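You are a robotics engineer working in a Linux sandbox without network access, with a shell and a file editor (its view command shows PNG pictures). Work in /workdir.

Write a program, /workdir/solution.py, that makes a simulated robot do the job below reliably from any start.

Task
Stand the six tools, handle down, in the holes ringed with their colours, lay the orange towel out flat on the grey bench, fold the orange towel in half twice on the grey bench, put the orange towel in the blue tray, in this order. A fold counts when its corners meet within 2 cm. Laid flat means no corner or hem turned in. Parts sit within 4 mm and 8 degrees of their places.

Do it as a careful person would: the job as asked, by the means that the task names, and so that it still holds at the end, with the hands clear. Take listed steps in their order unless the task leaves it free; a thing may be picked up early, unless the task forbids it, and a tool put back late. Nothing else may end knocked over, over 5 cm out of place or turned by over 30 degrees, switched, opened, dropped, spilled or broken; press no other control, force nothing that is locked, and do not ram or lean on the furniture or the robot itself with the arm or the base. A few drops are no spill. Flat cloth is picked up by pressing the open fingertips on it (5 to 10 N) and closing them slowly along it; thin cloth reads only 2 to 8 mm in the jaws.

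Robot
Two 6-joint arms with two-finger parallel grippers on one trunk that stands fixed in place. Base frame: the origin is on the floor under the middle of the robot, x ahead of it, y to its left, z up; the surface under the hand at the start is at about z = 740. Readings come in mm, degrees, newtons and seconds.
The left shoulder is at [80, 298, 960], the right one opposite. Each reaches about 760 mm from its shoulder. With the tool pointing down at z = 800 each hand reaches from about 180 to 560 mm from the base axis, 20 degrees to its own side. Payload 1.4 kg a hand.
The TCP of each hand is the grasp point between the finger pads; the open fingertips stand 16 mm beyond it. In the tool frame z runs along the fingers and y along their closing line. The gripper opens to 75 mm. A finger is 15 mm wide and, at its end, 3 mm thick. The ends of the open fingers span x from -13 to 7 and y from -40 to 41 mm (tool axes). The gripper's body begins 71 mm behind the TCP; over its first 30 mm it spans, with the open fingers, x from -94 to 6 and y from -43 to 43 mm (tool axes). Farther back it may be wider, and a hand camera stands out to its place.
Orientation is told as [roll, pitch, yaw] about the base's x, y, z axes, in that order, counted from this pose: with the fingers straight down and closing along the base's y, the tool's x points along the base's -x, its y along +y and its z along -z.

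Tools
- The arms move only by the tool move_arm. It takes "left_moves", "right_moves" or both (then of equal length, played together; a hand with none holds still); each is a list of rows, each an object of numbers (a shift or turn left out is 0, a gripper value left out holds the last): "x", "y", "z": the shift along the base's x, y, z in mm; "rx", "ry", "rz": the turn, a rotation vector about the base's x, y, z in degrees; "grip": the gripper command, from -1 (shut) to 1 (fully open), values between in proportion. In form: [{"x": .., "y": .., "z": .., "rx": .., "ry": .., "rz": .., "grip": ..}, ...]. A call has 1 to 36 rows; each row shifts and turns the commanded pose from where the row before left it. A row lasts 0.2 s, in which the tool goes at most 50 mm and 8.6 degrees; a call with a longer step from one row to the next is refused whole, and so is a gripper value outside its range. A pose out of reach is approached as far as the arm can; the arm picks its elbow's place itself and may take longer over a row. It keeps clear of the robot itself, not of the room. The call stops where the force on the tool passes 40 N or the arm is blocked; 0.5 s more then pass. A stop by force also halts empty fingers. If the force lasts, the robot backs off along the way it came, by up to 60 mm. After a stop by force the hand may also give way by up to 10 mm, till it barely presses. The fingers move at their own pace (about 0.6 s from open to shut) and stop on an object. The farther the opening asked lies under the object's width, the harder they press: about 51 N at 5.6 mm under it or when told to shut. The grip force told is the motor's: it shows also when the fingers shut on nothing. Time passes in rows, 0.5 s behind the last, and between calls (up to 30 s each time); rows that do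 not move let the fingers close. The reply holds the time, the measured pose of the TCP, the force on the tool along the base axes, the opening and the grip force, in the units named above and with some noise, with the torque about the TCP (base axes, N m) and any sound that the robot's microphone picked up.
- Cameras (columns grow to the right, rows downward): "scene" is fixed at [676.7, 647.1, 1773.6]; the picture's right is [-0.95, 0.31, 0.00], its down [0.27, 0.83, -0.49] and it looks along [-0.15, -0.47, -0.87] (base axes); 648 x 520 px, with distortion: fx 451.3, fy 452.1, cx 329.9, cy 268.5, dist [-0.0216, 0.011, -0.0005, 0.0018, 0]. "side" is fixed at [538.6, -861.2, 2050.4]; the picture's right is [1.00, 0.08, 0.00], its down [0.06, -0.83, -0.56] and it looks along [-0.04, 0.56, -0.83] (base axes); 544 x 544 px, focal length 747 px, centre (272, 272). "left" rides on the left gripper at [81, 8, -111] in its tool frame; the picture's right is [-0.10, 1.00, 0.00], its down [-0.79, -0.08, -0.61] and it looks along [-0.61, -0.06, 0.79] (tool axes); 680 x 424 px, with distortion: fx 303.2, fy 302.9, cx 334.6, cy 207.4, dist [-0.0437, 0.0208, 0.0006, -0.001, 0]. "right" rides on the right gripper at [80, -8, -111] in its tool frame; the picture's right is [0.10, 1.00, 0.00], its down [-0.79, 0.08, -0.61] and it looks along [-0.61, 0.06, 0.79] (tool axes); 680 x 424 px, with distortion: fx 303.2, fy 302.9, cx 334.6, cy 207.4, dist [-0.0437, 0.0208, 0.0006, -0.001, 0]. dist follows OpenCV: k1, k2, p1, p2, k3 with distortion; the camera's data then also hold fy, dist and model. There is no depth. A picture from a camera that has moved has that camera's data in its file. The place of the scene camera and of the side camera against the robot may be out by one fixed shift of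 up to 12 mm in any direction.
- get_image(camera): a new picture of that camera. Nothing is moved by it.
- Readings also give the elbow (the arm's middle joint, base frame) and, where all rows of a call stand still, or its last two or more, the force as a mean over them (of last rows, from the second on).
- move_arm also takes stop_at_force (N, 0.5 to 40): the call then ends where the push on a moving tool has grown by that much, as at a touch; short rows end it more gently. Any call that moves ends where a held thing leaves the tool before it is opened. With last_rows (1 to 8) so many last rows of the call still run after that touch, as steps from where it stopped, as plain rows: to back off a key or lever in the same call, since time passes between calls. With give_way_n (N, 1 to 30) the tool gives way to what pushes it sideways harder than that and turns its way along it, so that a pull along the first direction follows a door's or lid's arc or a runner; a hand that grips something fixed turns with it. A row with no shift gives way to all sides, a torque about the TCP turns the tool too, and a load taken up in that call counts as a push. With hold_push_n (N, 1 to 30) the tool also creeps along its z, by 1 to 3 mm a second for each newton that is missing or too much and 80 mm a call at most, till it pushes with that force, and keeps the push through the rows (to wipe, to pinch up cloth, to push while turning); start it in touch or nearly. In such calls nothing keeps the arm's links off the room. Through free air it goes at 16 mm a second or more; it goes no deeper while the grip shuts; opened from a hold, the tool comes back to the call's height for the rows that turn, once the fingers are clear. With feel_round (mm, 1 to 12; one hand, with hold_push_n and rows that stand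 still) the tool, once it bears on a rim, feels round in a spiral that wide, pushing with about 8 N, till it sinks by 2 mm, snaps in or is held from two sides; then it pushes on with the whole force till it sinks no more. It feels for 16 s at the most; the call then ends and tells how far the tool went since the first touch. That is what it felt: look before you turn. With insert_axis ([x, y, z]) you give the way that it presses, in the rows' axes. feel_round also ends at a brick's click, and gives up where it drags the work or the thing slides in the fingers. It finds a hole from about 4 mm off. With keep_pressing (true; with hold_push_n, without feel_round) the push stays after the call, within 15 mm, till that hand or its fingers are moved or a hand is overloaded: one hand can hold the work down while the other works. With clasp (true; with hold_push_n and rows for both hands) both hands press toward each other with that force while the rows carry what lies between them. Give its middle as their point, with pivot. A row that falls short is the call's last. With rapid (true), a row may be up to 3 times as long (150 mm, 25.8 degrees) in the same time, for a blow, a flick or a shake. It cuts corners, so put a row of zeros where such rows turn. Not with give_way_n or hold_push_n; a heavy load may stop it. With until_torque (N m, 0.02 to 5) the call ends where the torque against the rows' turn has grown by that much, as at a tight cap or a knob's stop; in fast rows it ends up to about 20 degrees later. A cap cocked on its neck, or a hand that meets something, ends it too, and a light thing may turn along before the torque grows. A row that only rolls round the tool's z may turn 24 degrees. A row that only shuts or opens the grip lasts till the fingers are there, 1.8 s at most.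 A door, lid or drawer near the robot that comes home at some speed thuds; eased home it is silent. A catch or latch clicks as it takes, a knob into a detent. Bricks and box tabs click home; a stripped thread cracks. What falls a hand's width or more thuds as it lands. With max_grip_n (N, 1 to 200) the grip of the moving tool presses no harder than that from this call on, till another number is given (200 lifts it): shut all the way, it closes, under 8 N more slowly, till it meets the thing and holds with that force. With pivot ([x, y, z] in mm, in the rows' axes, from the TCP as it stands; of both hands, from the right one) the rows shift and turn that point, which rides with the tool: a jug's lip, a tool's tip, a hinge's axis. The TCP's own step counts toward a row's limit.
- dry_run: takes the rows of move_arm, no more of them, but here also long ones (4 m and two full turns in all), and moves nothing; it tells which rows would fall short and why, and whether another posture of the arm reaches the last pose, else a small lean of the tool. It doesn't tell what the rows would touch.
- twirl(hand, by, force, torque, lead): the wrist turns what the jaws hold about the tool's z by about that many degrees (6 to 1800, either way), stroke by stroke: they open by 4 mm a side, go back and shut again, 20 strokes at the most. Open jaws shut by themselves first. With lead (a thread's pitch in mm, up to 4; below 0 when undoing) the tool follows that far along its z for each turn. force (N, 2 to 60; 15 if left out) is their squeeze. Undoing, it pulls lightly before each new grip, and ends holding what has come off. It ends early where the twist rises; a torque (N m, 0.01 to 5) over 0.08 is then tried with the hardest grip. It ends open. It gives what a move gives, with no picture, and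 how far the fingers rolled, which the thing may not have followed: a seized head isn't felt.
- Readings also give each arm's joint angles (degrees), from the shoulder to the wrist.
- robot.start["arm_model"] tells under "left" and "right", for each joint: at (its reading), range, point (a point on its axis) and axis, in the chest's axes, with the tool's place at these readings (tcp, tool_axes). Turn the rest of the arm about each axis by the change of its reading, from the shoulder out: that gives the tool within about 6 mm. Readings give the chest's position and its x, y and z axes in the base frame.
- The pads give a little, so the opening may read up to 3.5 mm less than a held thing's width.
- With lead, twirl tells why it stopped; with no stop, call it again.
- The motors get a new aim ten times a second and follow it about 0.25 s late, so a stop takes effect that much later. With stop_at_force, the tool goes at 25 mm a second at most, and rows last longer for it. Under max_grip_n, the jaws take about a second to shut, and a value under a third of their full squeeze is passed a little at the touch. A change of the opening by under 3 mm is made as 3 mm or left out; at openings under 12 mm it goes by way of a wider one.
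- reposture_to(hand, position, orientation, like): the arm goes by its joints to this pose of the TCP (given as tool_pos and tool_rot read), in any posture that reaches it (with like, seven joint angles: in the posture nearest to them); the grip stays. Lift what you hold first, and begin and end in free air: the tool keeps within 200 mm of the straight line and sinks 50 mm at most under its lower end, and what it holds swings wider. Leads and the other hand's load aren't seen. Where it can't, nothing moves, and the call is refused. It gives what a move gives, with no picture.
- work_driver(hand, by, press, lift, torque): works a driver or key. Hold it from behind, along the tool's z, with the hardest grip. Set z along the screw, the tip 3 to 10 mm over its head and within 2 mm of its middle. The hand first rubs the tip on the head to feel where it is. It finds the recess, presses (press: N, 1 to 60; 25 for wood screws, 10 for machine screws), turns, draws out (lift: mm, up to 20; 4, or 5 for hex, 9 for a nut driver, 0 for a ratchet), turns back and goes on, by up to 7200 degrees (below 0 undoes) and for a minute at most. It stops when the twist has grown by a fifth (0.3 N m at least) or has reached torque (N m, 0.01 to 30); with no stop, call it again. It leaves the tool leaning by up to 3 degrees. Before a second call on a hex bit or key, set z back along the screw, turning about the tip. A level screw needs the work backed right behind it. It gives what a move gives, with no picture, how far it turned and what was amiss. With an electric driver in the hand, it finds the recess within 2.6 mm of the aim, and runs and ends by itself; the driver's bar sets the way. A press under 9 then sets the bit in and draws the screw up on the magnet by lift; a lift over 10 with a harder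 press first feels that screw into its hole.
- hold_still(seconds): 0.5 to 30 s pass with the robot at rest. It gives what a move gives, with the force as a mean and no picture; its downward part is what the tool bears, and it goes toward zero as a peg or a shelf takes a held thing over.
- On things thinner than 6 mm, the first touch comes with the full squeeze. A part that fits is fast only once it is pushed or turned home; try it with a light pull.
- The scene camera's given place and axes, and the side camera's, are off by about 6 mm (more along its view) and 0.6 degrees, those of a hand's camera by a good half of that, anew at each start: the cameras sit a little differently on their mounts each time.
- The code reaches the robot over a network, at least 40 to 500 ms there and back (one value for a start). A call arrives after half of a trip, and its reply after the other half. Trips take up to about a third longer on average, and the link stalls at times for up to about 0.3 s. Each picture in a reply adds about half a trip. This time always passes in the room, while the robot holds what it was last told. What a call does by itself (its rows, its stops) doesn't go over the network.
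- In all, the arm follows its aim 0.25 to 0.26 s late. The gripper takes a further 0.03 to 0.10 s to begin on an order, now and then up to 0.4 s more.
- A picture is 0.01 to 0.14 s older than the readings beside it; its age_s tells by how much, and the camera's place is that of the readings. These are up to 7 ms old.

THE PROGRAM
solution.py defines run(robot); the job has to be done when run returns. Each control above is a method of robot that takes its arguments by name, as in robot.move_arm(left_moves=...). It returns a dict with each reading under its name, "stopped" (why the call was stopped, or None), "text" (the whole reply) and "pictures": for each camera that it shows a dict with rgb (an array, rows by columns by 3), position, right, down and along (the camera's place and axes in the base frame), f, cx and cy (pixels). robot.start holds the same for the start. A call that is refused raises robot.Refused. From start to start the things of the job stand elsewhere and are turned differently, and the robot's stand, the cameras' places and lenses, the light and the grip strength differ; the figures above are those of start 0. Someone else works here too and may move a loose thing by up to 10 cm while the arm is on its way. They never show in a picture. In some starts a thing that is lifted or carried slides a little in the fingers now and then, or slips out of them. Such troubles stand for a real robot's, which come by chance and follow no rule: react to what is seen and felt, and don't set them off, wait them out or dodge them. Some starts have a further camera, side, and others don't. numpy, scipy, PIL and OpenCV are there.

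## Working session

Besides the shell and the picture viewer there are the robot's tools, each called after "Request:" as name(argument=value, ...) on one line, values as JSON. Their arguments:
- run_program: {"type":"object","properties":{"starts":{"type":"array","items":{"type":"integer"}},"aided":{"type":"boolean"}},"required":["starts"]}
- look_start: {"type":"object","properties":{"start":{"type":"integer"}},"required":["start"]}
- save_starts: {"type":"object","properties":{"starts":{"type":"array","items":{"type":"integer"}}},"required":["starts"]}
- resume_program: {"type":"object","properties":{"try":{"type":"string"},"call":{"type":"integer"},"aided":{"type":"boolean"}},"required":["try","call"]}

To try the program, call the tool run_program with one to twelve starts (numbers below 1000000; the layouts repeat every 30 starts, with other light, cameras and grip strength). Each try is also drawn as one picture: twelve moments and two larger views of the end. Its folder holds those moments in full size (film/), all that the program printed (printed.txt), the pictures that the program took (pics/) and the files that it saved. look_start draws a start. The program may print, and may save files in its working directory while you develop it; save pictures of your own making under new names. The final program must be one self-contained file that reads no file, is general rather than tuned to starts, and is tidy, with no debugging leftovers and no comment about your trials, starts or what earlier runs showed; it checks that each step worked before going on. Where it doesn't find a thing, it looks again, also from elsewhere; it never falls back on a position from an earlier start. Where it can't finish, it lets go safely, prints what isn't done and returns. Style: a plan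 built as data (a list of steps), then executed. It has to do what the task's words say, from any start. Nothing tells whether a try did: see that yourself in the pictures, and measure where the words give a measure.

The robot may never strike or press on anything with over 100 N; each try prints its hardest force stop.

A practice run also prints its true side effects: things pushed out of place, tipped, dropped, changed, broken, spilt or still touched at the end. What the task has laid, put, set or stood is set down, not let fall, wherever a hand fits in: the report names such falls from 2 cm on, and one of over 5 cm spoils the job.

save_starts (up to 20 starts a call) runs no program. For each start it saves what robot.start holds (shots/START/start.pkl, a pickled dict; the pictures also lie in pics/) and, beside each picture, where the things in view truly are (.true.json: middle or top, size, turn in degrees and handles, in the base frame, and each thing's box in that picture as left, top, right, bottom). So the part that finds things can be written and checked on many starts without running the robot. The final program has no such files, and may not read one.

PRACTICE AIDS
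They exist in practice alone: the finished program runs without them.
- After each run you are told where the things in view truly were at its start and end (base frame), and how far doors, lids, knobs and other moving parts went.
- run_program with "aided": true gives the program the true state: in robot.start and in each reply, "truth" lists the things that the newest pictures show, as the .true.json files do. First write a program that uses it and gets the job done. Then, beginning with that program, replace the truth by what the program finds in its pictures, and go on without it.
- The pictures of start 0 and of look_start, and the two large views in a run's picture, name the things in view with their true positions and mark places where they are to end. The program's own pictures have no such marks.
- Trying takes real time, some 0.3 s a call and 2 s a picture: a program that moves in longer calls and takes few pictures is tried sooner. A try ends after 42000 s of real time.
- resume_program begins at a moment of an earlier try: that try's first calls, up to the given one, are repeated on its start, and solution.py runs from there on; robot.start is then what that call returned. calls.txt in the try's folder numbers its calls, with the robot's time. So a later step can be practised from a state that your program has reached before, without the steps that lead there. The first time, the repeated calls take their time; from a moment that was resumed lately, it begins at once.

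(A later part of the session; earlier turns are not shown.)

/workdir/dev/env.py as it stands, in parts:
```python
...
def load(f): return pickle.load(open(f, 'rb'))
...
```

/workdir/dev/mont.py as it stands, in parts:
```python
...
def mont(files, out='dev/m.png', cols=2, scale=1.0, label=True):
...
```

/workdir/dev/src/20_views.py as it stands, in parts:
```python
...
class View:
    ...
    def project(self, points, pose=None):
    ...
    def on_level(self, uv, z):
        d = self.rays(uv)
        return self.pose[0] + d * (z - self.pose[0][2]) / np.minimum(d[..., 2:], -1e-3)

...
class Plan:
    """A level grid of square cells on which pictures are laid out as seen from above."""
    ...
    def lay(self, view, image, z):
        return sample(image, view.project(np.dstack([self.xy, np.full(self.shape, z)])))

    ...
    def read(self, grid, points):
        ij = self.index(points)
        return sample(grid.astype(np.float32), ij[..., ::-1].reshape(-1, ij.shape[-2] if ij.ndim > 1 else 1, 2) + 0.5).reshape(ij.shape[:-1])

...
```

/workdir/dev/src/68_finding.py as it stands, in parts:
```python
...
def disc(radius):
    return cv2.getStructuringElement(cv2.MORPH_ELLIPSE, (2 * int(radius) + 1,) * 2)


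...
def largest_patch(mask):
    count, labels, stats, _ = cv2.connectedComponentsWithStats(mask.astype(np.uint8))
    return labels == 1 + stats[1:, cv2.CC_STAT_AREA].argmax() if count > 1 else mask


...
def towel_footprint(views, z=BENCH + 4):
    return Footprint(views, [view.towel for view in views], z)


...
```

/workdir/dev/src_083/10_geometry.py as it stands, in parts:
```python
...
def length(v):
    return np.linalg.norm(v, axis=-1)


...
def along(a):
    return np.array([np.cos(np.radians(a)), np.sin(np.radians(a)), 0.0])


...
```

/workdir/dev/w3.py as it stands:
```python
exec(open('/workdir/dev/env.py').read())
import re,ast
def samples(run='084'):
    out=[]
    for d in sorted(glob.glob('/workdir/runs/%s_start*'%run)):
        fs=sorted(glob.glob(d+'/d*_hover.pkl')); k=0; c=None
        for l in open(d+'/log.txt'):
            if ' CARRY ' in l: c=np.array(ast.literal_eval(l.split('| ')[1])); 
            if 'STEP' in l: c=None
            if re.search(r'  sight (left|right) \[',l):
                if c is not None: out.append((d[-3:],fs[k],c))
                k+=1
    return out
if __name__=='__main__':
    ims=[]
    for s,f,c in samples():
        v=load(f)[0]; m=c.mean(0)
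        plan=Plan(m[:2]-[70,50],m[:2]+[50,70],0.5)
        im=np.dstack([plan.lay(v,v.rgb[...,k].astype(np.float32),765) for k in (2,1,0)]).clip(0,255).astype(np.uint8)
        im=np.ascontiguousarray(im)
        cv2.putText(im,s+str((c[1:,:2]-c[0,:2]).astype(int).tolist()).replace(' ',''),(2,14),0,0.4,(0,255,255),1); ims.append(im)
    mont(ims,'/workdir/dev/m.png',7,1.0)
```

View /workdir/dev/m.png

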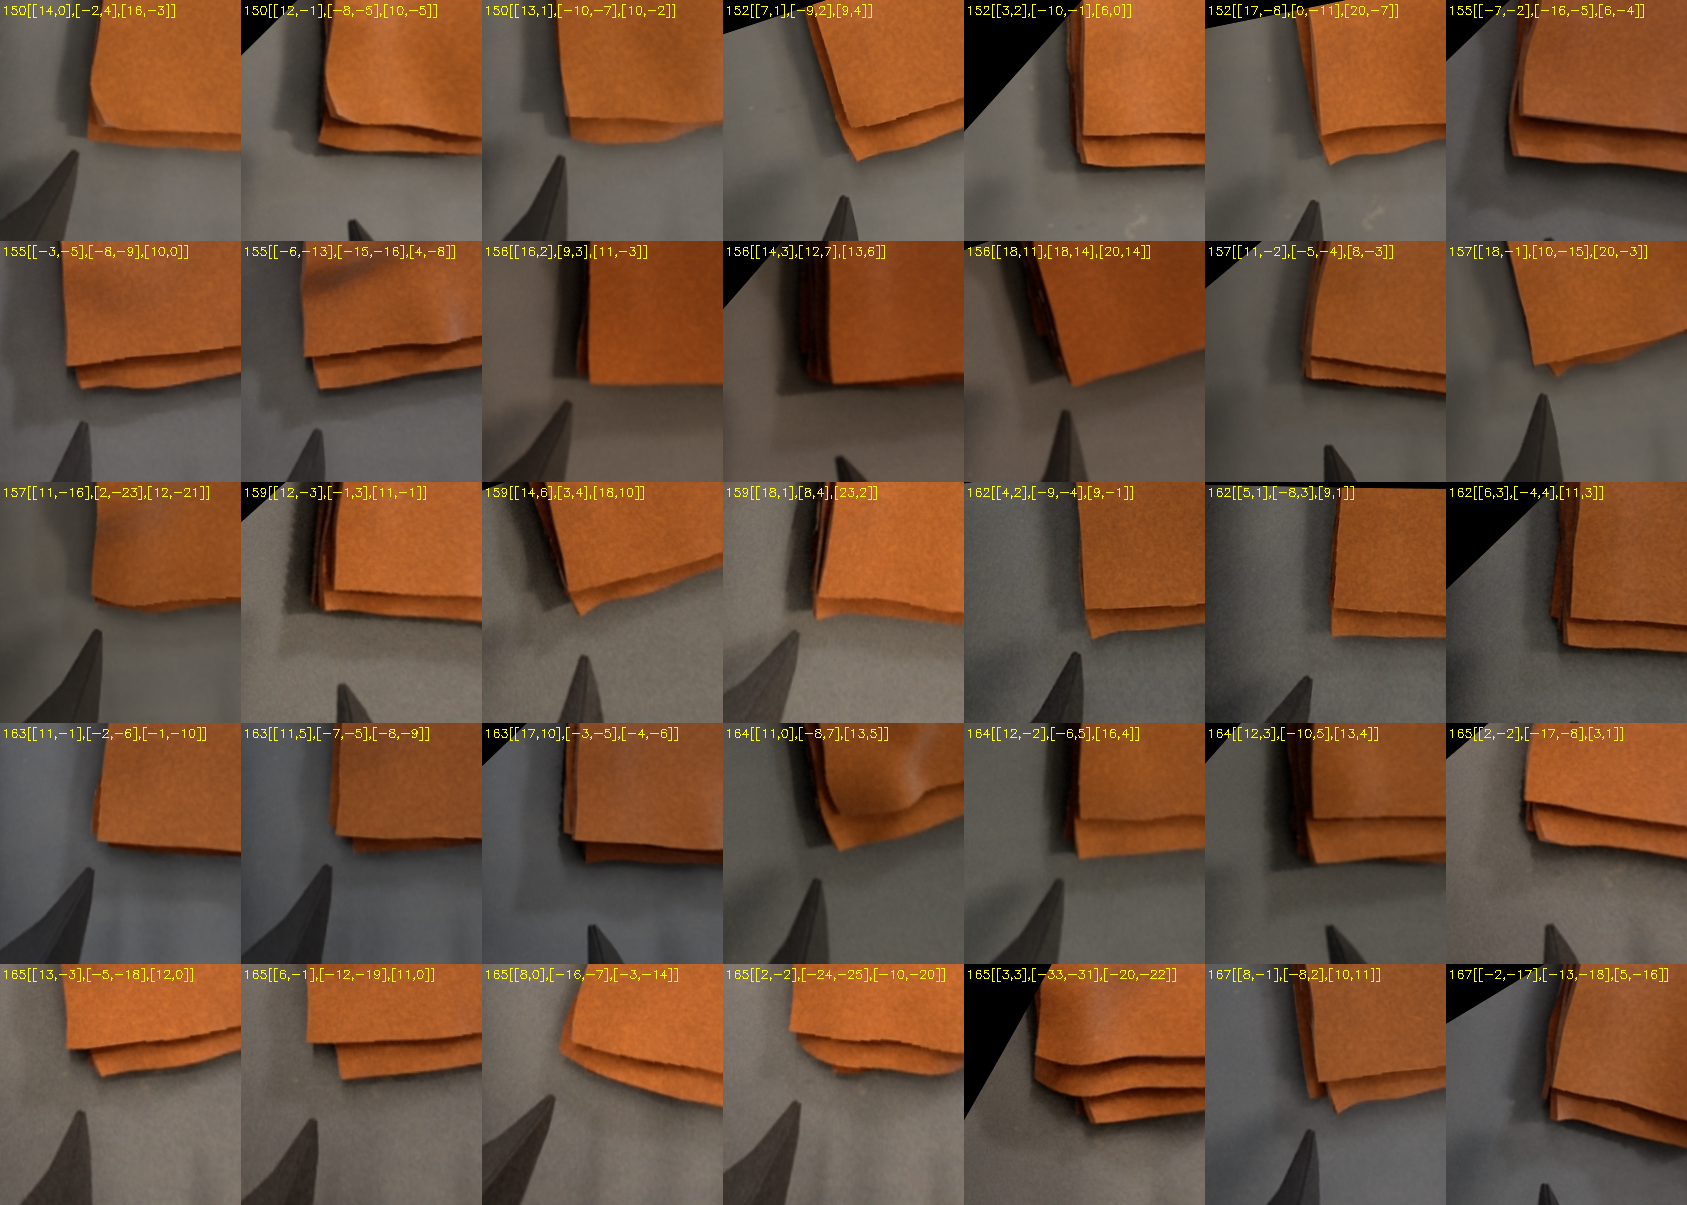

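```bash
cd /workdir; python3 dev/s2.py 083 | cut -c1-250; sed -n '/^FIRST_FOLD/,/^OWN/p;/def fold_over/,/^def lies_halved/p' dev/src_083/76_fold.py
```

```text
FOLD 1
083:123  D held L[22,-24] 4.2 R[24,23] 4.4 miss L[-1,-2] R[1,2] gap 239>252 | down A[-35,8,20] B[-42,15,46] | end A[4,6,15] B[3,9,8]
083:123  D held L[21,-20] 3.1 R[22,25] 4.0 miss L[1,-1] R[2,1] gap 240>251 | down A[-39,2,38] B[-43,25,34] | end A[-5,5,13] B[-3,17,11]
083:125  N held L[22,-22] 4.5 R[27,18] 6.7 miss L[2,-4] R[6,3] gap 239>262 | down A[-38,4,22] B[-38,13,22] | end A[3,-4,13] B[-11,1,12]
083:125  D held L[22,-22] 3.8 R[20,21] 3.8 miss L[-1,-2] R[3,1] gap 246>254 | down A[-45,-13,41] B[-38,24,45] | end A[-13,3,14] B[4,15,8]
083:128  N held L[21,-23] 4.2 R[21,19] 6.3 miss L[-2,-1] R[0,2] gap 238>256 | down A[-38,5,25] B[-42,15,36] | end A[2,7,13] B[-3,9,12]
083:138  D held L[23,-23] 4.4 R[21,26] 4.9 miss L[0,-1] R[1,0] gap 237>247 | down A[-38,-5,47] B[-33,22,20] | end A[3,11,6] B[9,18,18]
083:138  D held L[22,-20] 6.3 R[24,23] 2.7 miss L[1,-2] R[2,1] gap 243>252 | down A[-31,7,30] B[-37,33,41] | end A[0,7,7] B[3,18,11]
FOLD 2
083:123  N held L[42,-24] 11.2 R[39,23] 7.0 miss L[0,0] R[1,1] gap 139>141 | down B2[-37,8,63] B1[-44,3,41] | end A2[6,-4] B2[9,-8,21] B1[-22,-4,33]
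083:123  D held L[40,-25] 12.1 R[48,27] 6.6 miss L[-1,-2] R[0,1] gap 148>153 | down B2[-41,15,36] B1[-38,11,36] | end A2[7,7] B2[8,9,26] B1[-4,2,31]
083:125  D held L[46,-25] 12.5 R[43,24] 9.0 miss L[-1,0] R[0,0] gap 138>146 | down B2[-40,-2,60] B1[-52,5,29] | end A2[7,11] B2[2,-12,12] B1[-11,-8,21]
083:138  N held L[43,-26] 12.0 R[55,27] 4.8 miss L[0,0] R[0,0] gap 130>135 | down B2[-24,-9,41] B1[-31,4,30] | end A2[13,1] B2[10,-10,12] B1[-10,1,34]
083:138  D held L[44,-26] 11.6 R[40,24] 7.4 miss L[2,-1] R[1,0] gap 147>153 | down B2[-24,5,63] B1[-33,-1,30] | end A2[7,2] B2[24,7,17] B1[10,0,24]
FIRST_FOLD = Fold(FLAT, 8.0, 54.0, 42.0, 4.0, 0.0, 250.0, 168.0, 0.0, 25.0, {'left': (-38, 15, 0), 'right': (-45, 10, 0)}, ((12, 6), (52, 8), (58, 80)))
SECOND_FOLD = Fold(TURNED, 21.0, 62.0, 53.0, 8.0, 28.0, 116.0, 111.0, 15.0, 8.0, {'left': (-37, -3, 0), 'right': (-38, -5, 0)}, ((22, 0), (26, 14), (62, 14), (66, 80)))
OWN_CORNERS = {'left': (0, 3), 'right': (1, 2)}  # the near and the far one
def fold_over(scene, fold):
    """Lifts the near hem, which draws the far one into reach, and lays it onto that one, each hand by the sight of its own corner."""
    rig, arms = scene.rig, scene.rig.arms.values()
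    ahead, insets = take_hem(scene, fold)
    held = {arm: at_height(tips_of(arm.pose), BENCH) for arm in arms}
    middle, gap = sum(held.values()) / 2, length(held[rig.left] - held[rig.right])

    def carry_hem(points, way, speed):
        carry_cloth(scene, {arm: [(point + s * along(ahead) + z * UP, hem_axes(fold, arm, ahead, roll)) for s, z, roll in way] for arm, point in points.items()}, speed, rest=4)

    def ends_for(corners):
        ends = {arm: corner + rz(ahead) @ fold.ends[arm.name] + insets[arm] * along(ahead + 90) for arm, corner in corners.items()}
        ends[rig.left] -= max(length(ends[rig.left] - ends[rig.right]) - gap - fold.stretch, 0) * along(ahead + 90)
        return ends

    back = np.clip(scene.workplace[0] + 12 - middle[0], -70, 10)
    carry_hem({arm: point + 3 * arm.side * along(ahead + 90) for arm, point in held.items()}, [(0, 60, 0), (back, fold.lift, 0), (back, fold.radius, 0)], 110)
    strips = [strip for arm in arms for strip in [sight_hem(scene, fold, arm, middle, ahead)] if strip is not None]
    if not strips:
        raise Failure('the far hem does not lie clean')
    strip = np.mean(strips, 0)
    ahead = heading(strip[3] - strip[2]) - 90
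    carry_hem(ends_for({arm: at_height(strip[OWN_CORNERS[arm.name][1]], BENCH) for arm in arms}), [(-0.84 * fold.radius, 1.02 * fold.radius, 0), (-45, HOVER, fold.roll)], 90)
    views = [look(scene, arm.name) for arm in arms]
    DUMP('near', views)
    ends = ends_for({arm: sight_corner(view, fold.state, strip, OWN_CORNERS[arm.name][1]) for arm, view in zip(arms, views)})
    carry_hem(ends, [(0, 10 + fold.state.heights[2], fold.roll)], 60)
    LOG('  before', *[x for arm in ends for x in (tips_of(arm.pose) - ends[arm], arm.width)], STACK())
    rig.settle({arm: tips_at(end + (10 + fold.state.heights[2]) * UP, arm.pose[1]) for arm, end in ends.items()}, 2.0, 16 * UP, (1, 1, 0.3), tries=3)
    LOG('  down', *[x for arm in ends for x in (ends[arm][:2], (tips_of(arm.pose) - ends[arm]), arm.width)], 'gap', gap, length(ends[rig.left] - ends[rig.right]), STACK())
    let_go(scene, dict.fromkeys(arms, [s * along(ahead) + z * UP for s, z in fold.release]), 50)


def lies_halved(scene, views):
```

```bash
cd /workdir; sed -n '/^class Plan/,$p' dev/src/20_views.py; cat > dev/w4.py <<'E'
exec(open('/workdir/dev/w3.py').read().split("if __name__")[0])
from scipy.spatial.distance import pdist
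def layer_corners(view, corner, outward, top):
    plan = Plan(corner[:2] - 75, corner[:2] + 75, 0.5)
    shading = plan.lay(view, np.log(view.rgb[..., :2].astype(np.float32).sum(2) + 10), top)
    slope = [np.dstack(np.gradient(cv2.GaussianBlur(shading, (0, 0), s), plan.cell)) for s in (SIG, 3.5*SIG)]
    steps = length(slope[0] - slope[1])
    stack = (plan.lay(view, view.towel.astype(np.float32), top) > 0.5) & (length(plan.xy - corner[:2]) < 75)
    even = steps < max(K * np.median(steps[stack]), FLOOR)
    patch = largest_patch(cv2.morphologyEx((stack & even).astype(np.uint8), cv2.MORPH_OPEN, disc(R)) > 0)
    pts=[]
    for mask, a in ((patch, 0), (stack, -28), (stack, 0), (stack, 28)):
        cells = plan.xy[mask]; out = cells @ along(outward + a)[:2]
        pts.append(cells[out > out.max() - 1].mean(0))
    pts[0] += OUT*along(outward)[:2]
    return np.array(pts), plan, patch, steps
SIG,K,FLOOR,R,OUT=1.6,3.5,0.008,6,4.0
if __name__=='__main__':
    ims=[]
    for s,f,c in samples():
        v=load(f)[0]; fp=towel_footprint([v],765); 
        uv=v.project(c+[0,0,3]); tr=v.on_level(uv,768)[:,:2]
        cells=fp.cells[length(fp.cells-tr.mean(0))<70]; corner=cells[(cells@along(-40)[:2]).argmax()]
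        pts,plan,patch,steps=layer_corners(v,corner,-42,768)
        im=np.dstack([plan.lay(v,v.rgb[...,k].astype(np.float32),768) for k in (2,1,0)]).clip(0,255).astype(np.uint8)
        im=np.ascontiguousarray(im); cv2.drawContours(im,cv2.findContours(patch.astype(np.uint8),cv2.RETR_LIST,1)[0],-1,(0,255,0),1)
        for k,p in enumerate(pts):
            ij=np.unravel_index(length(plan.xy-p).argmin(),plan.shape); cv2.circle(im,(int(ij[1]),int(ij[0])),3,(255,255,255) if k else (0,255,0),-1)
        im=im[30:250,50:270].copy()
        cv2.putText(im,'%s %d true %d'%(s,pdist(pts).max(),pdist(c[:,:2]).max()),(2,14),0,0.5,(0,255,255),1); ims.append(im)
    mont(ims,'/workdir/dev/m.png',7,1.0)
E
python3 dev/w4.py
```

```text
class Plan:
    """A level grid of square cells on which pictures are laid out as seen from above."""

    def __init__(self, low, high, cell):
        self.low, self.cell = np.array(low[:2], float), cell
        self.shape = tuple(np.ceil((np.array(high[:2]) - self.low) / cell).astype(int) + 1)
        self.xy = self.low + cell * np.stack(np.indices(self.shape), -1)

    def lay(self, view, image, z):
        return sample(image, view.project(np.dstack([self.xy, np.full(self.shape, z)])))

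    def index(self, points):
        return (np.asarray(points, float)[..., :2] - self.low) / self.cell

    def read(self, grid, points):
        ij = self.index(points)
        return sample(grid.astype(np.float32), ij[..., ::-1].reshape(-1, ij.shape[-2] if ij.ndim > 1 else 1, 2) + 0.5).reshape(ij.shape[:-1])

    def fill(self, polygon):
        grid = np.zeros(self.shape, np.uint8)
        cv2.fillPoly(grid, [np.round(self.index(polygon)[:, ::-1] * 16).astype(np.int32)], 1, shift=4)
        return grid > 0


# Hue, its tolerance, and the least saturation of each colour.
HUES = {'red': (2, 10, 0.45), 'yellow': (47, 8, 0.62), 'green': (135, 40, 0.3), 'blue': (212, 22, 0.35),
        'purple': (275, 32, 0.28), 'orange': (20, 11, 0.5)}


def colour_mask(view, colour):
    hsv = cv2.cvtColor(cv2.GaussianBlur(view.rgb, (0, 0), 0.7).astype(np.float32) / 255, cv2.COLOR_RGB2HSV)
    if colour == 'black':
        dark = (hsv[..., 2] < 0.42 * np.percentile(hsv[..., 2], 70)) & (hsv[..., 1] * hsv[..., 2] < 0.09)
        blackness = cv2.GaussianBlur(view.lab @ np.float32(CONTRAST['black']), (0, 0), 0.7)
        sheen = (cv2.morphologyEx(blackness, cv2.MORPH_TOPHAT, np.ones((31, 31))) > 9) & (hsv[..., 1] < 0.33)
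        return (dark | sheen) * view.free
    hue, tolerance, saturation = HUES[colour]
    return ((abs(wrap(hsv[..., 0] - hue)) < tolerance) & (hsv[..., 1] > saturation) & (hsv[..., 2] > 0.1)) * view.free
```

View /workdir/dev/m.png

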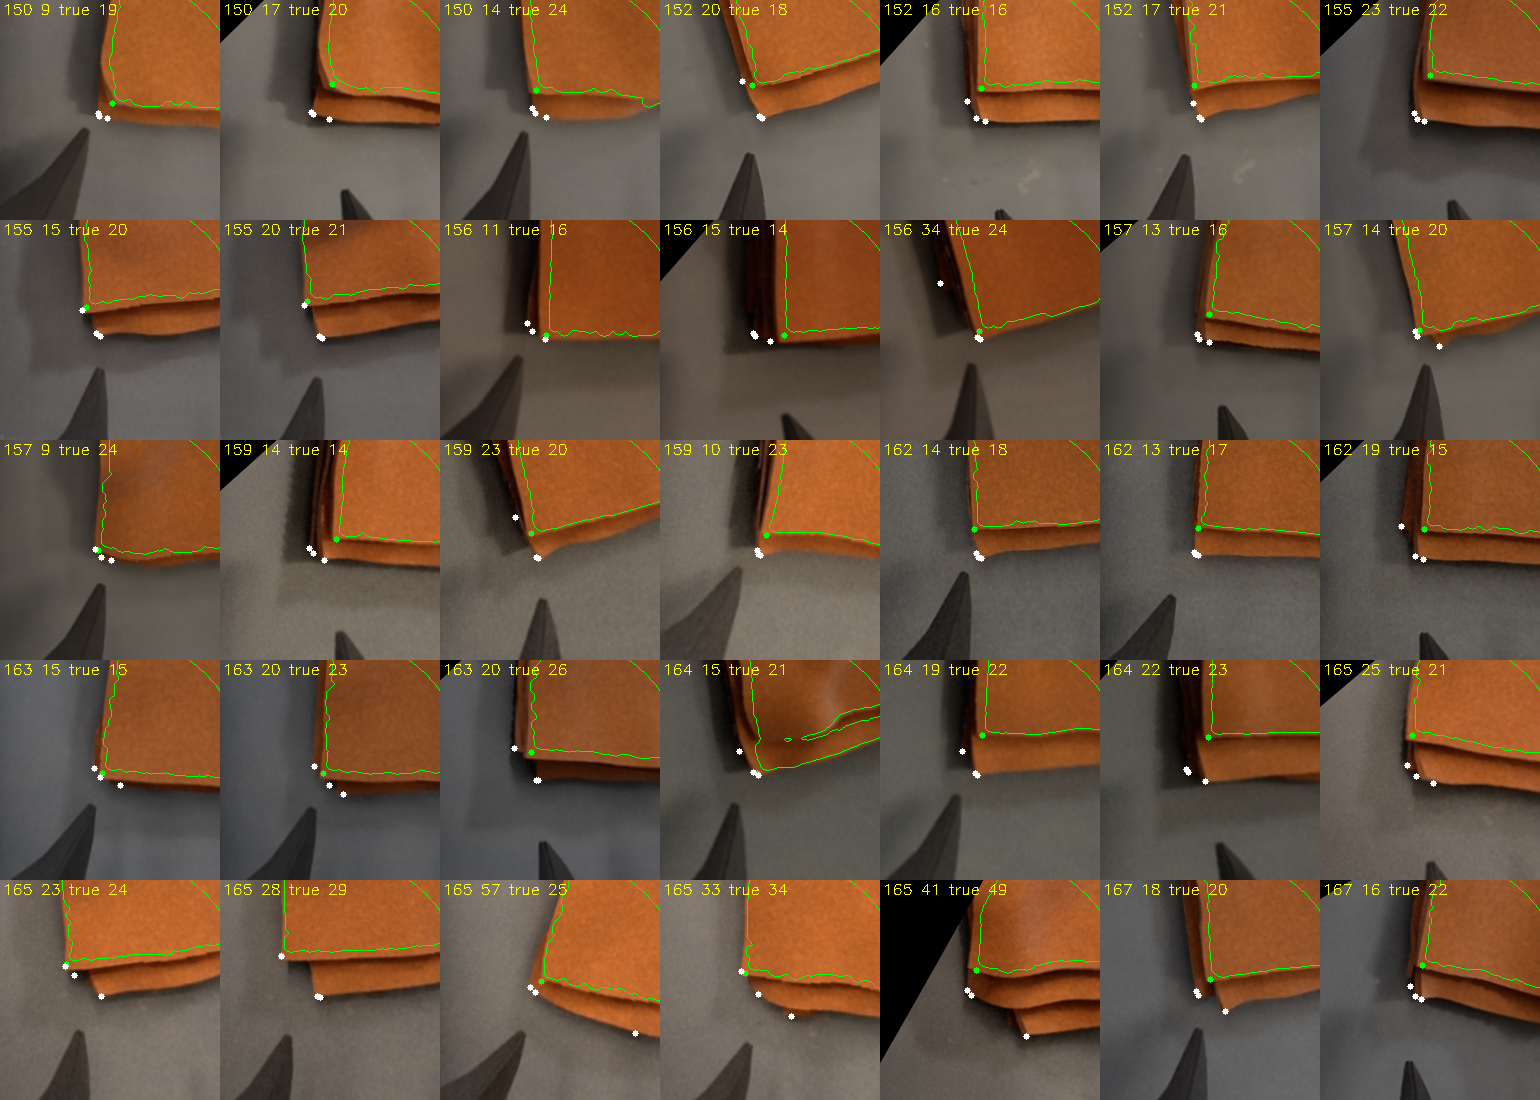

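```bash
cd /workdir; python3 dev/v.py 084 150 152 156 157 159 162 163 164 165 167 | fold -w 230; grep -h -B3 "cannot get at the towel\|not in view" runs/084_start*/log.txt | grep -v "travel\|carry" | cut -c1-230
```

```text
150: tray |0.28 R2:4/f0.16/w3.4 trail413 L0:6/f0.04/w3.6 S470>460 flaps L3:6/f0.19/w4.9 A2(70,50 w293 z10 75%) |0.76 L0:4/f0.09/w3.4 R1:2/f0.07/w6.3 A2(67,89 w292 z14 78%) |0.8 L3:1/f0.13/w6.1 R2:5/f0.15/w4.6 T3(394,406 w294 z7 95
%) <DONE #159 t337 0.99 755.0 [294. 506. 392. 405. 478. 285.]>
    pinch/w4.6,4.2 <DONE #209 t408 0.51 762.0 [289. 279.  15.  11. 304. 294.]>
    <DONE #223 t437 0.51 761.0 [293. 282.  14.  11. 307. 296.]>
    pinch/w12.2,7.8 <DONE #275 t510 0.27 774.0 [ 4. 16. 14. 19. 16.  4.]>
    pinch/w13.1 pinch/w10.1 pinch/w10.6 <DONE #325 t628 0.25 781.0 [19. 12. 14. 18. 19.  2.]>
    |0.25 pinch/w6.5 trail76 L1:95/f0.80/w6.7 S285>218 trail220 R2:77/f0.17/w2.9 S285>274 S380>316 trail234 L0:3/f0.10/w4.4 S380>359 trail365 R2:2/f0.11/w4.6 S470>456 flaps L3:5/f0.11/w4.0 A2(66,140 w261 z3 63%) |0.66 !it does not
 come to lie flat! <NOT #452 t913 0.66 772.0 [262. 388. 303. 184. 328. 282.]>
    tray
152: |0.3 R2:20/f0.11/w3.2 trail352 L0:63/f0.26/w4.0 S470>448 flaps L3:11/f0.20/w4.0 A2(74,48 w297 z4 76%) |0.76 L0:7/f0.04/w3.2 R1:7/f0.05/w5.2 T3(416,384 w293 z8 94%) |0.96 <DONE #134 t289 0.99 755.0 [287. 492. 400. 399. 495. 29
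3.]>
    pinch/w6.4,3.6 <DONE #183 t363 0.51 756.0 [290. 299.   6.  11. 284. 293.]>
    <DONE #199 t397 0.51 756.0 [293. 303.   7.  12. 286. 296.]>
    pinch/w10.0,8.0 <DONE #254 t478 0.27 777.0 [ 4. 16.  7. 18. 10.  9.]>
    pinch/w12.8 pinch/w8.0 pinch/w10.8 <DONE #306 t605 0.25 784.0 [11.  7. 34. 15. 33. 29.]>
    |0.25 R1:13/f0.18/w5.6 trail192 L3:137/f0.16/w5.2 S285>279 S380>323 trail215 R2:8/f0.10/w1.2 !missed!
    R2:8/f0.10/w3.6 S285>281 S380>327 trail393 L0:11/f0.12/w4.4 S470>463 flaps R1:92/f0.27/w4.0 A2(153,162 w282 z15 50%) |0.56 !it does not come to lie flat! <NOT #423 t868 0.56 765.0 [251. 408. 179. 227. 239. 282.]>
156: |0.3 R2:1/f0.15/w4.1 trail359 L0:50/f0.22/w6.3 S470>454 flaps L3:6/f0.13/w3.7 A2(67,102 w285 z15 72%) |0.72 L0:1/f0.05/w3.3 R1:3/f0.16/w2.2 T3(436,425 w297 z3 98%) <DONE #123 t280 1.0 754.0 [279. 501. 406. 409. 497. 297.]>
    pinch/w4.8,3.7 <DONE #160 t345 0.52 762.0 [285. 310.  14.  26. 271. 296.]>
    <DONE #175 t380 0.52 759.0 [283. 309.  14.  27. 269. 295.]>
    pinch/w7.0,7.4 <DONE #223 t459 0.27 772.0 [ 7.  7. 16.  6. 11.  9.]>
    pinch/w12.9 pinch/w8.9 pinch/w10.7 <DONE #276 t594 0.26 783.0 [ 6.  9. 26.  4. 28. 26.]>
    |0.26 pinch/w11.5 trail56 !the left hand cannot get at the towel!
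    |0.15 R2:119/f0.26/w1.5 !missed!
    R2:122/f0.26/w5.5 trail234 L1:26/f0.09/w7.8 S285>281 S380>332 trail251 R2:1/f0.08/w4.1 S285>280 S380>305 trail267 L0:1/f0.02/w4.4 S380>377 S470>465 flaps R1:2/f0.11/w4.8 A2(63,64 w291 z14 75%) |0.75 !it does not come to lie fl
at! <NOT #418 t947 0.75 775.0 [289. 408. 268. 280. 389. 291.]>
157: tray |0.3 R2:9/f0.07/w3.2 trail388 L0:15/f0.18/w4.3 S470>460 flaps L3:7/f0.10/w4.7 A2(82,45 w296 z8 76%) |0.76 L0:7/f0.07/w4.3 R1:4/f0.10/w4.0 T3(382,397 w294 z5 89%) |0.91 <DONE #148 t285 1.0 753.0 [285. 498. 406. 403. 495. 
292.]>
    pinch/w4.0,4.3 <DONE #198 t351 0.52 760.0 [288. 305.  12.  17. 276. 293.]>
    <DONE #213 t381 0.51 757.0 [289. 306.  12.  17. 277. 294.]>
    pinch/w7.6,7.9 <DONE #262 t446 0.27 773.0 [ 3. 16. 11. 13.  9.  6.]>
    pinch/w8.6 pinch/w11.5 pinch/w10.1 <NOT #316 t565 0.25 794.0 [ 10.  20. 113.  14. 120. 115.]>
    |0.25 R3:98/f0.80/w9.4 trail90 !the towel is not in view!
    |0.2 R2:85/f0.80/w8.3 trail67 !the left hand cannot get at the towel!
    |0.18 L3:8/f0.80/w12.2 trail54 !the left hand cannot get at the towel!
    |0.21 R2:45/f0.13/w6.8 trail226 L0:48/f0.13/w5.0 S285>279 S380>339 trail240 R2:30/f0.80/w7.9 S285>276 S380>326 trail266 L0:4/f0.07/w3.2 S380>371 S470>449 flaps R1:12/f0.11/w4.0 A2(46,46 w296 z4 75%) |0.75 !it does not come to 
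lie flat! <NOT #509 t992 0.75 788.0 [233. 387. 300. 314. 420. 296.]>
    tray
159: tray |0.3 R2:12/f0.18/w3.5 trail421 L0:7/f0.10/w4.1 S470>459 flaps L3:76/f0.80/w3.8 A2(75,48 w289 z9 73%) |0.74 L0:3/f0.15/w2.9 R1:8/f0.05/w4.5 T3(382,408 w294 z7 91%) |0.94 |0.99 <DONE #156 t295 1.0 755.0 [288. 506. 416. 408
. 505. 297.]>
    pinch/w4.1,2.9 <DONE #210 t365 0.52 763.0 [286. 304.  14.  21. 273. 291.]>
    <DONE #223 t392 0.51 762.0 [291. 308.  13.  19. 278. 295.]>
    pinch/w10.1,8.0 <DONE #276 t460 0.27 772.0 [ 2. 14. 12. 13. 11.  3.]>
    pinch/w8.7 pinch/w12.0 pinch/w11.9 <DONE #334 t580 0.27 771.0 [ 8.  9. 10. 15. 17.  2.]>
    |0.27 R0:15/f0.36/w7.4 trail112 L2:103/f0.80/w4.1 S285>224 trail132 R1:6/f0.24/w1.7 S285>268 S380>311 trail350 L3:91/f0.80/w4.1 S380>370 S470>452 !the towel is not in view!
    |0.36 R1:5/f0.15/w3.9 trail301 L3:30/f0.80/w4.9 S380>373 S470>436 flaps R2:8/f0.09/w3.2 A2(196,85 w284 z25 65%) |0.67 !it does not come to lie flat! <NOT #487 t897 0.67 779.0 [285. 425. 198. 305. 300. 268.]>
    tray
162: tray |0.28 R2:20/f0.08/w3.1 trail398 L0:8/f0.10/w3.6 S470>459 flaps L3:5/f0.15/w3.8 A2(73,45 w294 z8 75%) |0.75 L0:8/f0.11/w4.3 R1:9/f0.09/w5.3 T3(392,363 w294 z7 88%) |0.9 <DONE #144 t288 1.0 757.0 [285. 491. 401. 403. 499. 
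292.]>
    pinch/w4.3,4.1 <DONE #199 t362 0.52 758.0 [284. 296.   8.  12. 276. 289.]>
    <DONE #213 t390 0.52 757.0 [290. 302.   8.  12. 283. 295.]>
    pinch/w8.4,8.9 <DONE #269 t462 0.27 775.0 [ 6. 14.  4. 18.  9. 10.]>
    pinch/w14.2 pinch/w12.7 pinch/w8.6 <DONE #320 t575 0.27 777.0 [ 7.  7. 21. 14. 26. 19.]>
    |0.27 R1:20/f0.21/w6.0 trail213 L3:132/f0.23/w7.7 S285>277 S380>318 trail194 R2:12/f0.11/w3.1 S285>280 S380>327 trail393 L0:6/f0.05/w4.3 S470>463 flaps R1:14/f0.09/w3.8 A2(126,69 w251 z3 65%) |0.67 L3:40/f0.26/w4.3 R2:11/f0.12
/w4.1 T3(381,380 w294 z4 86%) |0.91 !it does not come to lie flat! <NOT #452 t859 0.91 770.0 [294. 493. 326. 385. 399. 258.]>
    tray
163: tray |0.3 R2:8/f0.09/w3.6 trail376 L0:26/f0.80/w5.0 S470>454 flaps L3:9/f0.12/w4.6 A2(61,52 w291 z15 80%) |0.8 L0:6/f0.09/w3.6 R1:7/f0.18/w4.1 T3(406,403 w293 z4 94%) |0.96 <DONE #139 t281 0.99 756.0 [286. 495. 403. 403. 498.
 293.]>
    pinch/w4.1,4.6 <DONE #174 t333 0.51 764.0 [279. 302.  12.  24. 267. 290.]>
    <DONE #190 t366 0.52 758.0 [284. 307.  11.  24. 273. 296.]>
    pinch/w6.2,8.6 <DONE #244 t438 0.27 771.0 [15. 14. 11.  4. 10.  6.]>
    pinch/w13.4 pinch/w8.9 pinch/w9.1 <DONE #299 t557 0.26 788.0 [12. 14. 31.  3. 26. 28.]>
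    |0.26 R2:1/f0.80/w8.9 trail91 L1:73/f0.80/w7.4 S285>218 trail140 R1:8/f0.12/w6.2 S285>252 trail317 L3:8/f0.18/w0.0 !missed!
    L3:8/f0.25/w2.2 S380>372 S470>428 flaps R2:43/f0.80/w4.6 A2(226,94 w283 z12 63%) |0.64 L0:6/f0.24/w4.1 R1:7/f0.13/w4.3 T3(281,314 w294 z4 68%) |0.71 !it does not come to lie flat! <NOT #441 t870 0.71 768.0 [284. 405. 270. 298.
 406. 295.]>
    tray
164: tray |0.3 R2:10/f0.12/w3.9 trail361 L0:9/f0.13/w1.1 !missed!
    L0:5/f0.19/w4.6 S470>462 flaps L3:8/f0.10/w3.8 A2(80,61 w294 z13 75%) |0.76 L0:11/f0.08/w4.2 R1:8/f0.12/w3.1 T3(411,420 w294 z5 94%) <DONE #146 t288 0.98 754.0 [290. 497. 397. 403. 494. 294.]>
    pinch/w4.0,3.8 <DONE #194 t350 0.52 762.0 [289. 306.  12.  18. 277. 293.]>
    <DONE #208 t379 0.52 759.0 [291. 308.  12.  18. 279. 296.]>
    pinch/w12.6,7.0 <DONE #261 t445 0.27 771.0 [ 5. 20. 11. 21. 14. 11.]>
    pinch/w12.9 pinch/w12.4 pinch/w10.7 <DONE #311 t554 0.26 781.0 [ 8. 18. 23. 24. 30.  6.]>
    |0.26 !the right hand cannot get at the towel!
    R1:14/f0.28/w8.2 trail92 L3:103/f0.19/w4.0 S285>240 trail239 R0:57/f0.27/w4.2 S285>279 S380>369 S470>397 !the towel is not in view!
    |0.4 R0:12/f0.80/w7.3 trail237 L3:97/f0.33/w6.3 S285>286 S380>343 trail209 R0:93/f0.47/w6.3 S285>277 S380>304 trail203 L2:90/f0.80/w0.0 !missed!
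    !the left hand cannot get at the towel!
    |0.22 !it does not come to lie flat! <NOT #467 t884 0.22 812.0 [112. 280. 228. 170. 117.  82.]>
    tray
165: |0.3 R2:21/f0.14/w3.8 trail324 L0:11/f0.25/w3.4 S380>376 S470>453 flaps L3:16/f0.15/w3.8 A2(87,65 w295 z6 73%) |0.74 L0:10/f0.06/w4.0 R1:16/f0.05/w4.2 T3(440,421 w295 z8 98%) |1.0 |1.0 <DONE #143 t290 1.0 753.0 [290. 506. 413
. 409. 503. 294.]>
    pinch/w4.0,4.2 <DONE #193 t360 0.52 755.0 [288. 293.   4.  13. 286. 291.]>
    <DONE #209 t393 0.52 755.0 [294. 297.   4.  14. 292. 295.]>
    pinch/w10.8,8.5 <DONE #261 t465 0.27 770.0 [ 3. 20.  3. 22.  3. 19.]>
    pinch/w8.8 pinch/w8.7 pinch/w10.0 <DONE #316 t590 0.27 776.0 [ 3. 29. 11. 31. 12. 20.]>
    |0.27 pinch/w6.3 trail225 L3:9/f0.18/w5.1 S285>281 S380>340 trail334 R1:16/f0.09/w4.0 S380>374 S470>454 flaps L0:13/f0.16/w3.8 A2(86,82 w297 z3 72%) |0.73 L3:11/f0.07/w4.0 R2:18/f0.05/w4.6 T3(416,415 w296 z3 95%) |0.97 <DONE #
441 t855 1.0 749.0 [296. 506. 409. 404. 497. 291.]>
    pinch/w8.5,4.0 <DONE #493 t928 0.52 758.0 [293. 280.   7.  14. 298. 286.]>
    <DONE #510 t963 0.52 757.0 [296. 283.   8.  14. 303. 289.]>
    pinch/w10.3,9.4 <DONE #563 t1037 0.27 777.0 [17. 14.  8. 15. 25. 18.]>
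    pinch/w10.0 pinch/w8.5 REPLY {'stopped': 'stopped in row 11 (right hand): the force on the tool pa REPLY {'stopped': 'stopped in row 3 (right hand): the force on the tool pas REPLY {'stopped': 'stopped in row 4 (right hand): t
he force on the tool pas pinch/w5.8 REPLY {'stopped': 'stopped in row 25 (right hand): the arm was blocked; the !the arms were stopped: stopped in row 25 (rig!
    REPLY {'right hand out of reach, approached as far as the arm can': 'row 1  REPLY {'stopped': 'stopped in row 10 (right hand): the arm was blocked; the REPLY {'right hand out of reach, approached as far as the arm can': 'row 1
  REPLY {'right hand out of reach, approached as far as the arm can': 'row 1  REPLY {'right hand out of reach, approached as far as the arm can': 'row 1  REPLY {'right hand out of reach, approached as far as the arm can': 'row 1  
REPLY {'right hand out of reach, approached as far as the arm can': 'row 5  REPLY {'right hand out of reach, approached as far as the arm can': 'row 1  REPLY {'right hand out of reach, approached as far as the arm can': 'row 1  RE
PLY {'right hand out of reach, approached as far as the arm can': 'row 1  REPLY {'right hand out of reach, approached as far as the arm can': 'row 1  REPLY {'right hand out of reach, approached as far as the arm can': 'row 1  REPL
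Y {'right hand out of reach, approached as far as the arm can': 'row 1  REPLY {'right hand out of reach, approached as far as the arm can': 'row 1  REPLY {'right hand out of reach, approached as far as the arm can': 'row 1  !an ar
m does not get through!
    REPLY {'right hand out of reach, approached as far as the arm can': 'row 3  REPLY {'right hand out of reach, approached as far as the arm can': 'row 1  REPLY {'right hand out of reach, approached as far as the arm can': 'row 1
  REPLY {'right hand out of reach, approached as far as the arm can': 'row 1  REPLY {'right hand out of reach, approached as far as the arm can': 'row 1  REPLY {'right hand out of reach, approached as far as the arm can': 'row 1  
REPLY {'right hand out of reach, approached as far as the arm can': 'row 1  REPLY {'right hand out of reach, approached as far as the arm can': 'row 4  REPLY {'right hand out of reach, approached as far as the arm can': 'row 1  RE
PLY {'right hand out of reach, approached as far as the arm can': 'row 1  REPLY {'right hand out of reach, approached as far as the arm can': 'row 1  REPLY {'right hand out of reach, approached as far as the arm can': 'row 1  REPL
Y {'right hand out of reach, approached as far as the arm can': 'row 1  REPLY {'right hand out of reach, approached as far as the arm can': 'row 1  !an arm does not get through!
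    REPLY {'right hand out of reach, approached as far as the arm can': 'row 4  REPLY {'right hand out of reach, approached as far as the arm can': 'row 1  REPLY {'right hand out of reach, approached as far as the arm can': 'row 1
  REPLY {'right hand out of reach, approached as far as the arm can': 'row 1  REPLY {'right hand out of reach, approached as far as the arm can': 'row 1  REPLY {'right hand out of reach, approached as far as the arm can': 'row 1  
!an arm does not get through!
    REPLY {'right hand out of reach, approached as far as the arm can': 'row 2  REPLY {'right hand out of reach, approached as far as the arm can': 'row 1  REPLY {'right hand out of reach, approached as far as the arm can': 'row 1
  REPLY {'right hand out of reach, approached as far as the arm can': 'row 1  REPLY {'right hand out of reach, approached as far as the arm can': 'row 1  REPLY {'right hand out of reach, approached as far as the arm can': 'row 1  
REPLY {'right hand out of reach, approached as far as the arm can': 'row 1
167: |0.3 R2:11/f0.09/w2.6 trail347 L0:54/f0.80/w4.6 S380>371 S470>454 flaps L3:39/f0.80/w6.3 A2(105,48 w280 z13 72%) |0.72 L0:19/f0.22/w5.0 R1:2/f0.11/w4.3 T3(402,413 w296 z7 93%) |0.95 <DONE #130 t255 1.0 755.0 [290. 508. 411. 4
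10. 502. 297.]>
    pinch/w4.3,4.0 <DONE #182 t323 0.51 760.0 [293. 302.   9.   9. 285. 294.]>
    <DONE #197 t353 0.51 758.0 [297. 305.   8.   8. 289. 297.]>
    pinch/w10.2,7.9 <DONE #248 t420 0.27 770.0 [12. 16.  8. 20. 15.  8.]>
    pinch/w8.9 pinch/w8.2 !packet spoilt! <NOT #283 t492 0.24 784.0 [12.  5. 37. 17. 40. 36.]>
    |0.24 pinch/w10.6 trail182 L0:193/f0.18/w7.3 S285>259 trail198 R2:8/f0.18/w3.3 S285>275 S380>329 trail372 L0:84/f0.17/w5.9 S470>445 flaps L3:74/f0.80/w4.0 A2(150,54 w290 z19 67%) |0.71 L0:41/f0.80/w5.9 R1:2/f0.13/w5.0 A2(151,1
42 w295 z8 55%) |0.56 L3:14/f0.01/w4.3 R2:3/f0.05/w3.3 T3(411,411 w294 z4 95%) |0.96 <DONE #459 t868 1.0 751.0 [295. 508. 406. 411. 497. 290.]>
    pinch/w4.3,7.9 <NOT #513 t940 0.52 757.0 [291. 268.  18.  23. 309. 286.]>
 653.0 #299   trail [ 297.6 -160.9  930.6] [ 348. -136.  740.] -144.76 0.8 56.24 | [[247,-107,778],[273,-108,799],[283,-111,803],[322,-105,743]] 0.11
 653.0 #299 TROUBLE the left hand cannot get at the towel | [[247,-107,778],[273,-108,799],[283,-111,803],[322,-105,743]] 0.11 
--
 616.2 #339   trail [ 273.  -202.3  928.2] [ 318. -124.  740.] -128.01 0.8 90.35 | [[230,-166,776],[216,-189,777],[175,-200,823],[299,-177,791]] 0.14
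 622.6 #341 TROUBLE the towel is not in view | [[227,-170,776],[211,-191,777],[175,-200,822],[300,-179,791]] 0.14 
--
 681.8 #367   trail [ 274.  -201.8  928.7] [ 320. -152.  740.] -141.33 0.8 67.78 | [[259,-159,743],[217,-167,743],[191,-146,751],[290,-208,743]] 0.14
 687.9 #369   tip left [ 320. -152.  740.] -141.33 0.8 seen [ 300. -212.  740.] -130.32 0.8 | [[251,-163,743],[214,-181,743],[181,-171,750],[302,-204,743]] 0.14
 687.9 #369 TROUBLE the left hand cannot get at the towel | [[251,-163,743],[214,-181,743],[181,-171,750],[302,-204,743]] 0.14 
--
 746.6 #394   trail [ 274.7 -202.5  929.8] [ 226. -226.  740.] -138.3 0.8 54.08 | [[280,-215,817],[225,-208,801],[177,-184,815],[308,-169,773]] 0.15
 746.6 #394 TROUBLE the left hand cannot get at the towel | [[280,-215,817],[225,-208,801],[177,-184,815],[308,-169,773]] 0.15 
--
 759.1 #414   thrown 2.5 7 [ 99.2 195.1 118.1] [  92.1 -238.1  115.7] | [[417,-167,743],[364,-313,861],[299,64,759],[344,173,827]] 0.32
 762.1 #419 TROUBLE the towel is not in view | [[407,-88,743],[294,-212,820],[193,158,741],[223,248,796]] 0.4 
--
 559.7 #316   slab [[269, -299], [302, -475], [515, -435], [482, -258]] [217. 180. 217. 180.] 1.0 lack [17.1 36.   8.  50. ] creased 868.0 | [[304,-447,747],[310,-452,766],[302,-429,770],[297,-425,747]] 0.26
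 568.0 #318   tip right [ 304. -440.  740.] 57.9 0.08 seen [ 318. -464.  740.] 71.97 0.28 | [[304,-447,747],[310,-452,766],[302,-429,770],[297,-425,747]] 0.26
 568.0 #318 TROUBLE the right hand cannot get at the towel | [[304,-447,747],[310,-452,766],[302,-429,770],[297,-425,747]] 0.26
--
 689.4 #369   thrown 2.5 7 [ 96.3 163.8 119.4] [  99.7 -214.8  115.8] | [[276,-232,748],[395,-250,768],[323,30,759],[324,159,747]] 0.24
 691.7 #374 TROUBLE the towel is not in view | [[244,-209,743],[353,-236,750],[292,62,750],[321,151,748]] 0.31 
--
 858.9 #451 TROUBLE missed | [[261,-104,869],[273,-162,759],[421,-176,743],[362,-118,743]] 0.19
 861.5 #453   tip left [ 508. -202.  740.] -174.09 0.8 seen [ 496. -216.  740.] 145.94 0.2 | [[261,-104,869],[270,-161,760],[419,-173,743],[358,-121,743]] 0.2
 861.5 #453 TROUBLE the left hand cannot get at the towel | [[261,-104,869],[270,-161,760],[419,-173,743],[358,-121,743]] 0.2 
--
 218.2 #105   slab [[317, 68], [336, -177], [642, -167], [631, 45]] [307. 246. 314. 212.] 0.6 lack [21.4  2.2  1.4 39.2] creased 16140.0 | [[316,17,757],[341,-164,748],[651,-150,752],[541,77,743]] 0.53
 227.9 #107   tip right [ 648. -166.  740.] 159.03 0.03 seen [702. -70. 740.] 146.34 0.8 | [[316,17,757],[341,-164,748],[647,-154,747],[541,77,743]] 0.53
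 227.9 #107 TROUBLE the right hand cannot get at the towel | [[316,17,757],[341,-164,748],[647,-154,747],[541,77,743]] 0.53
```

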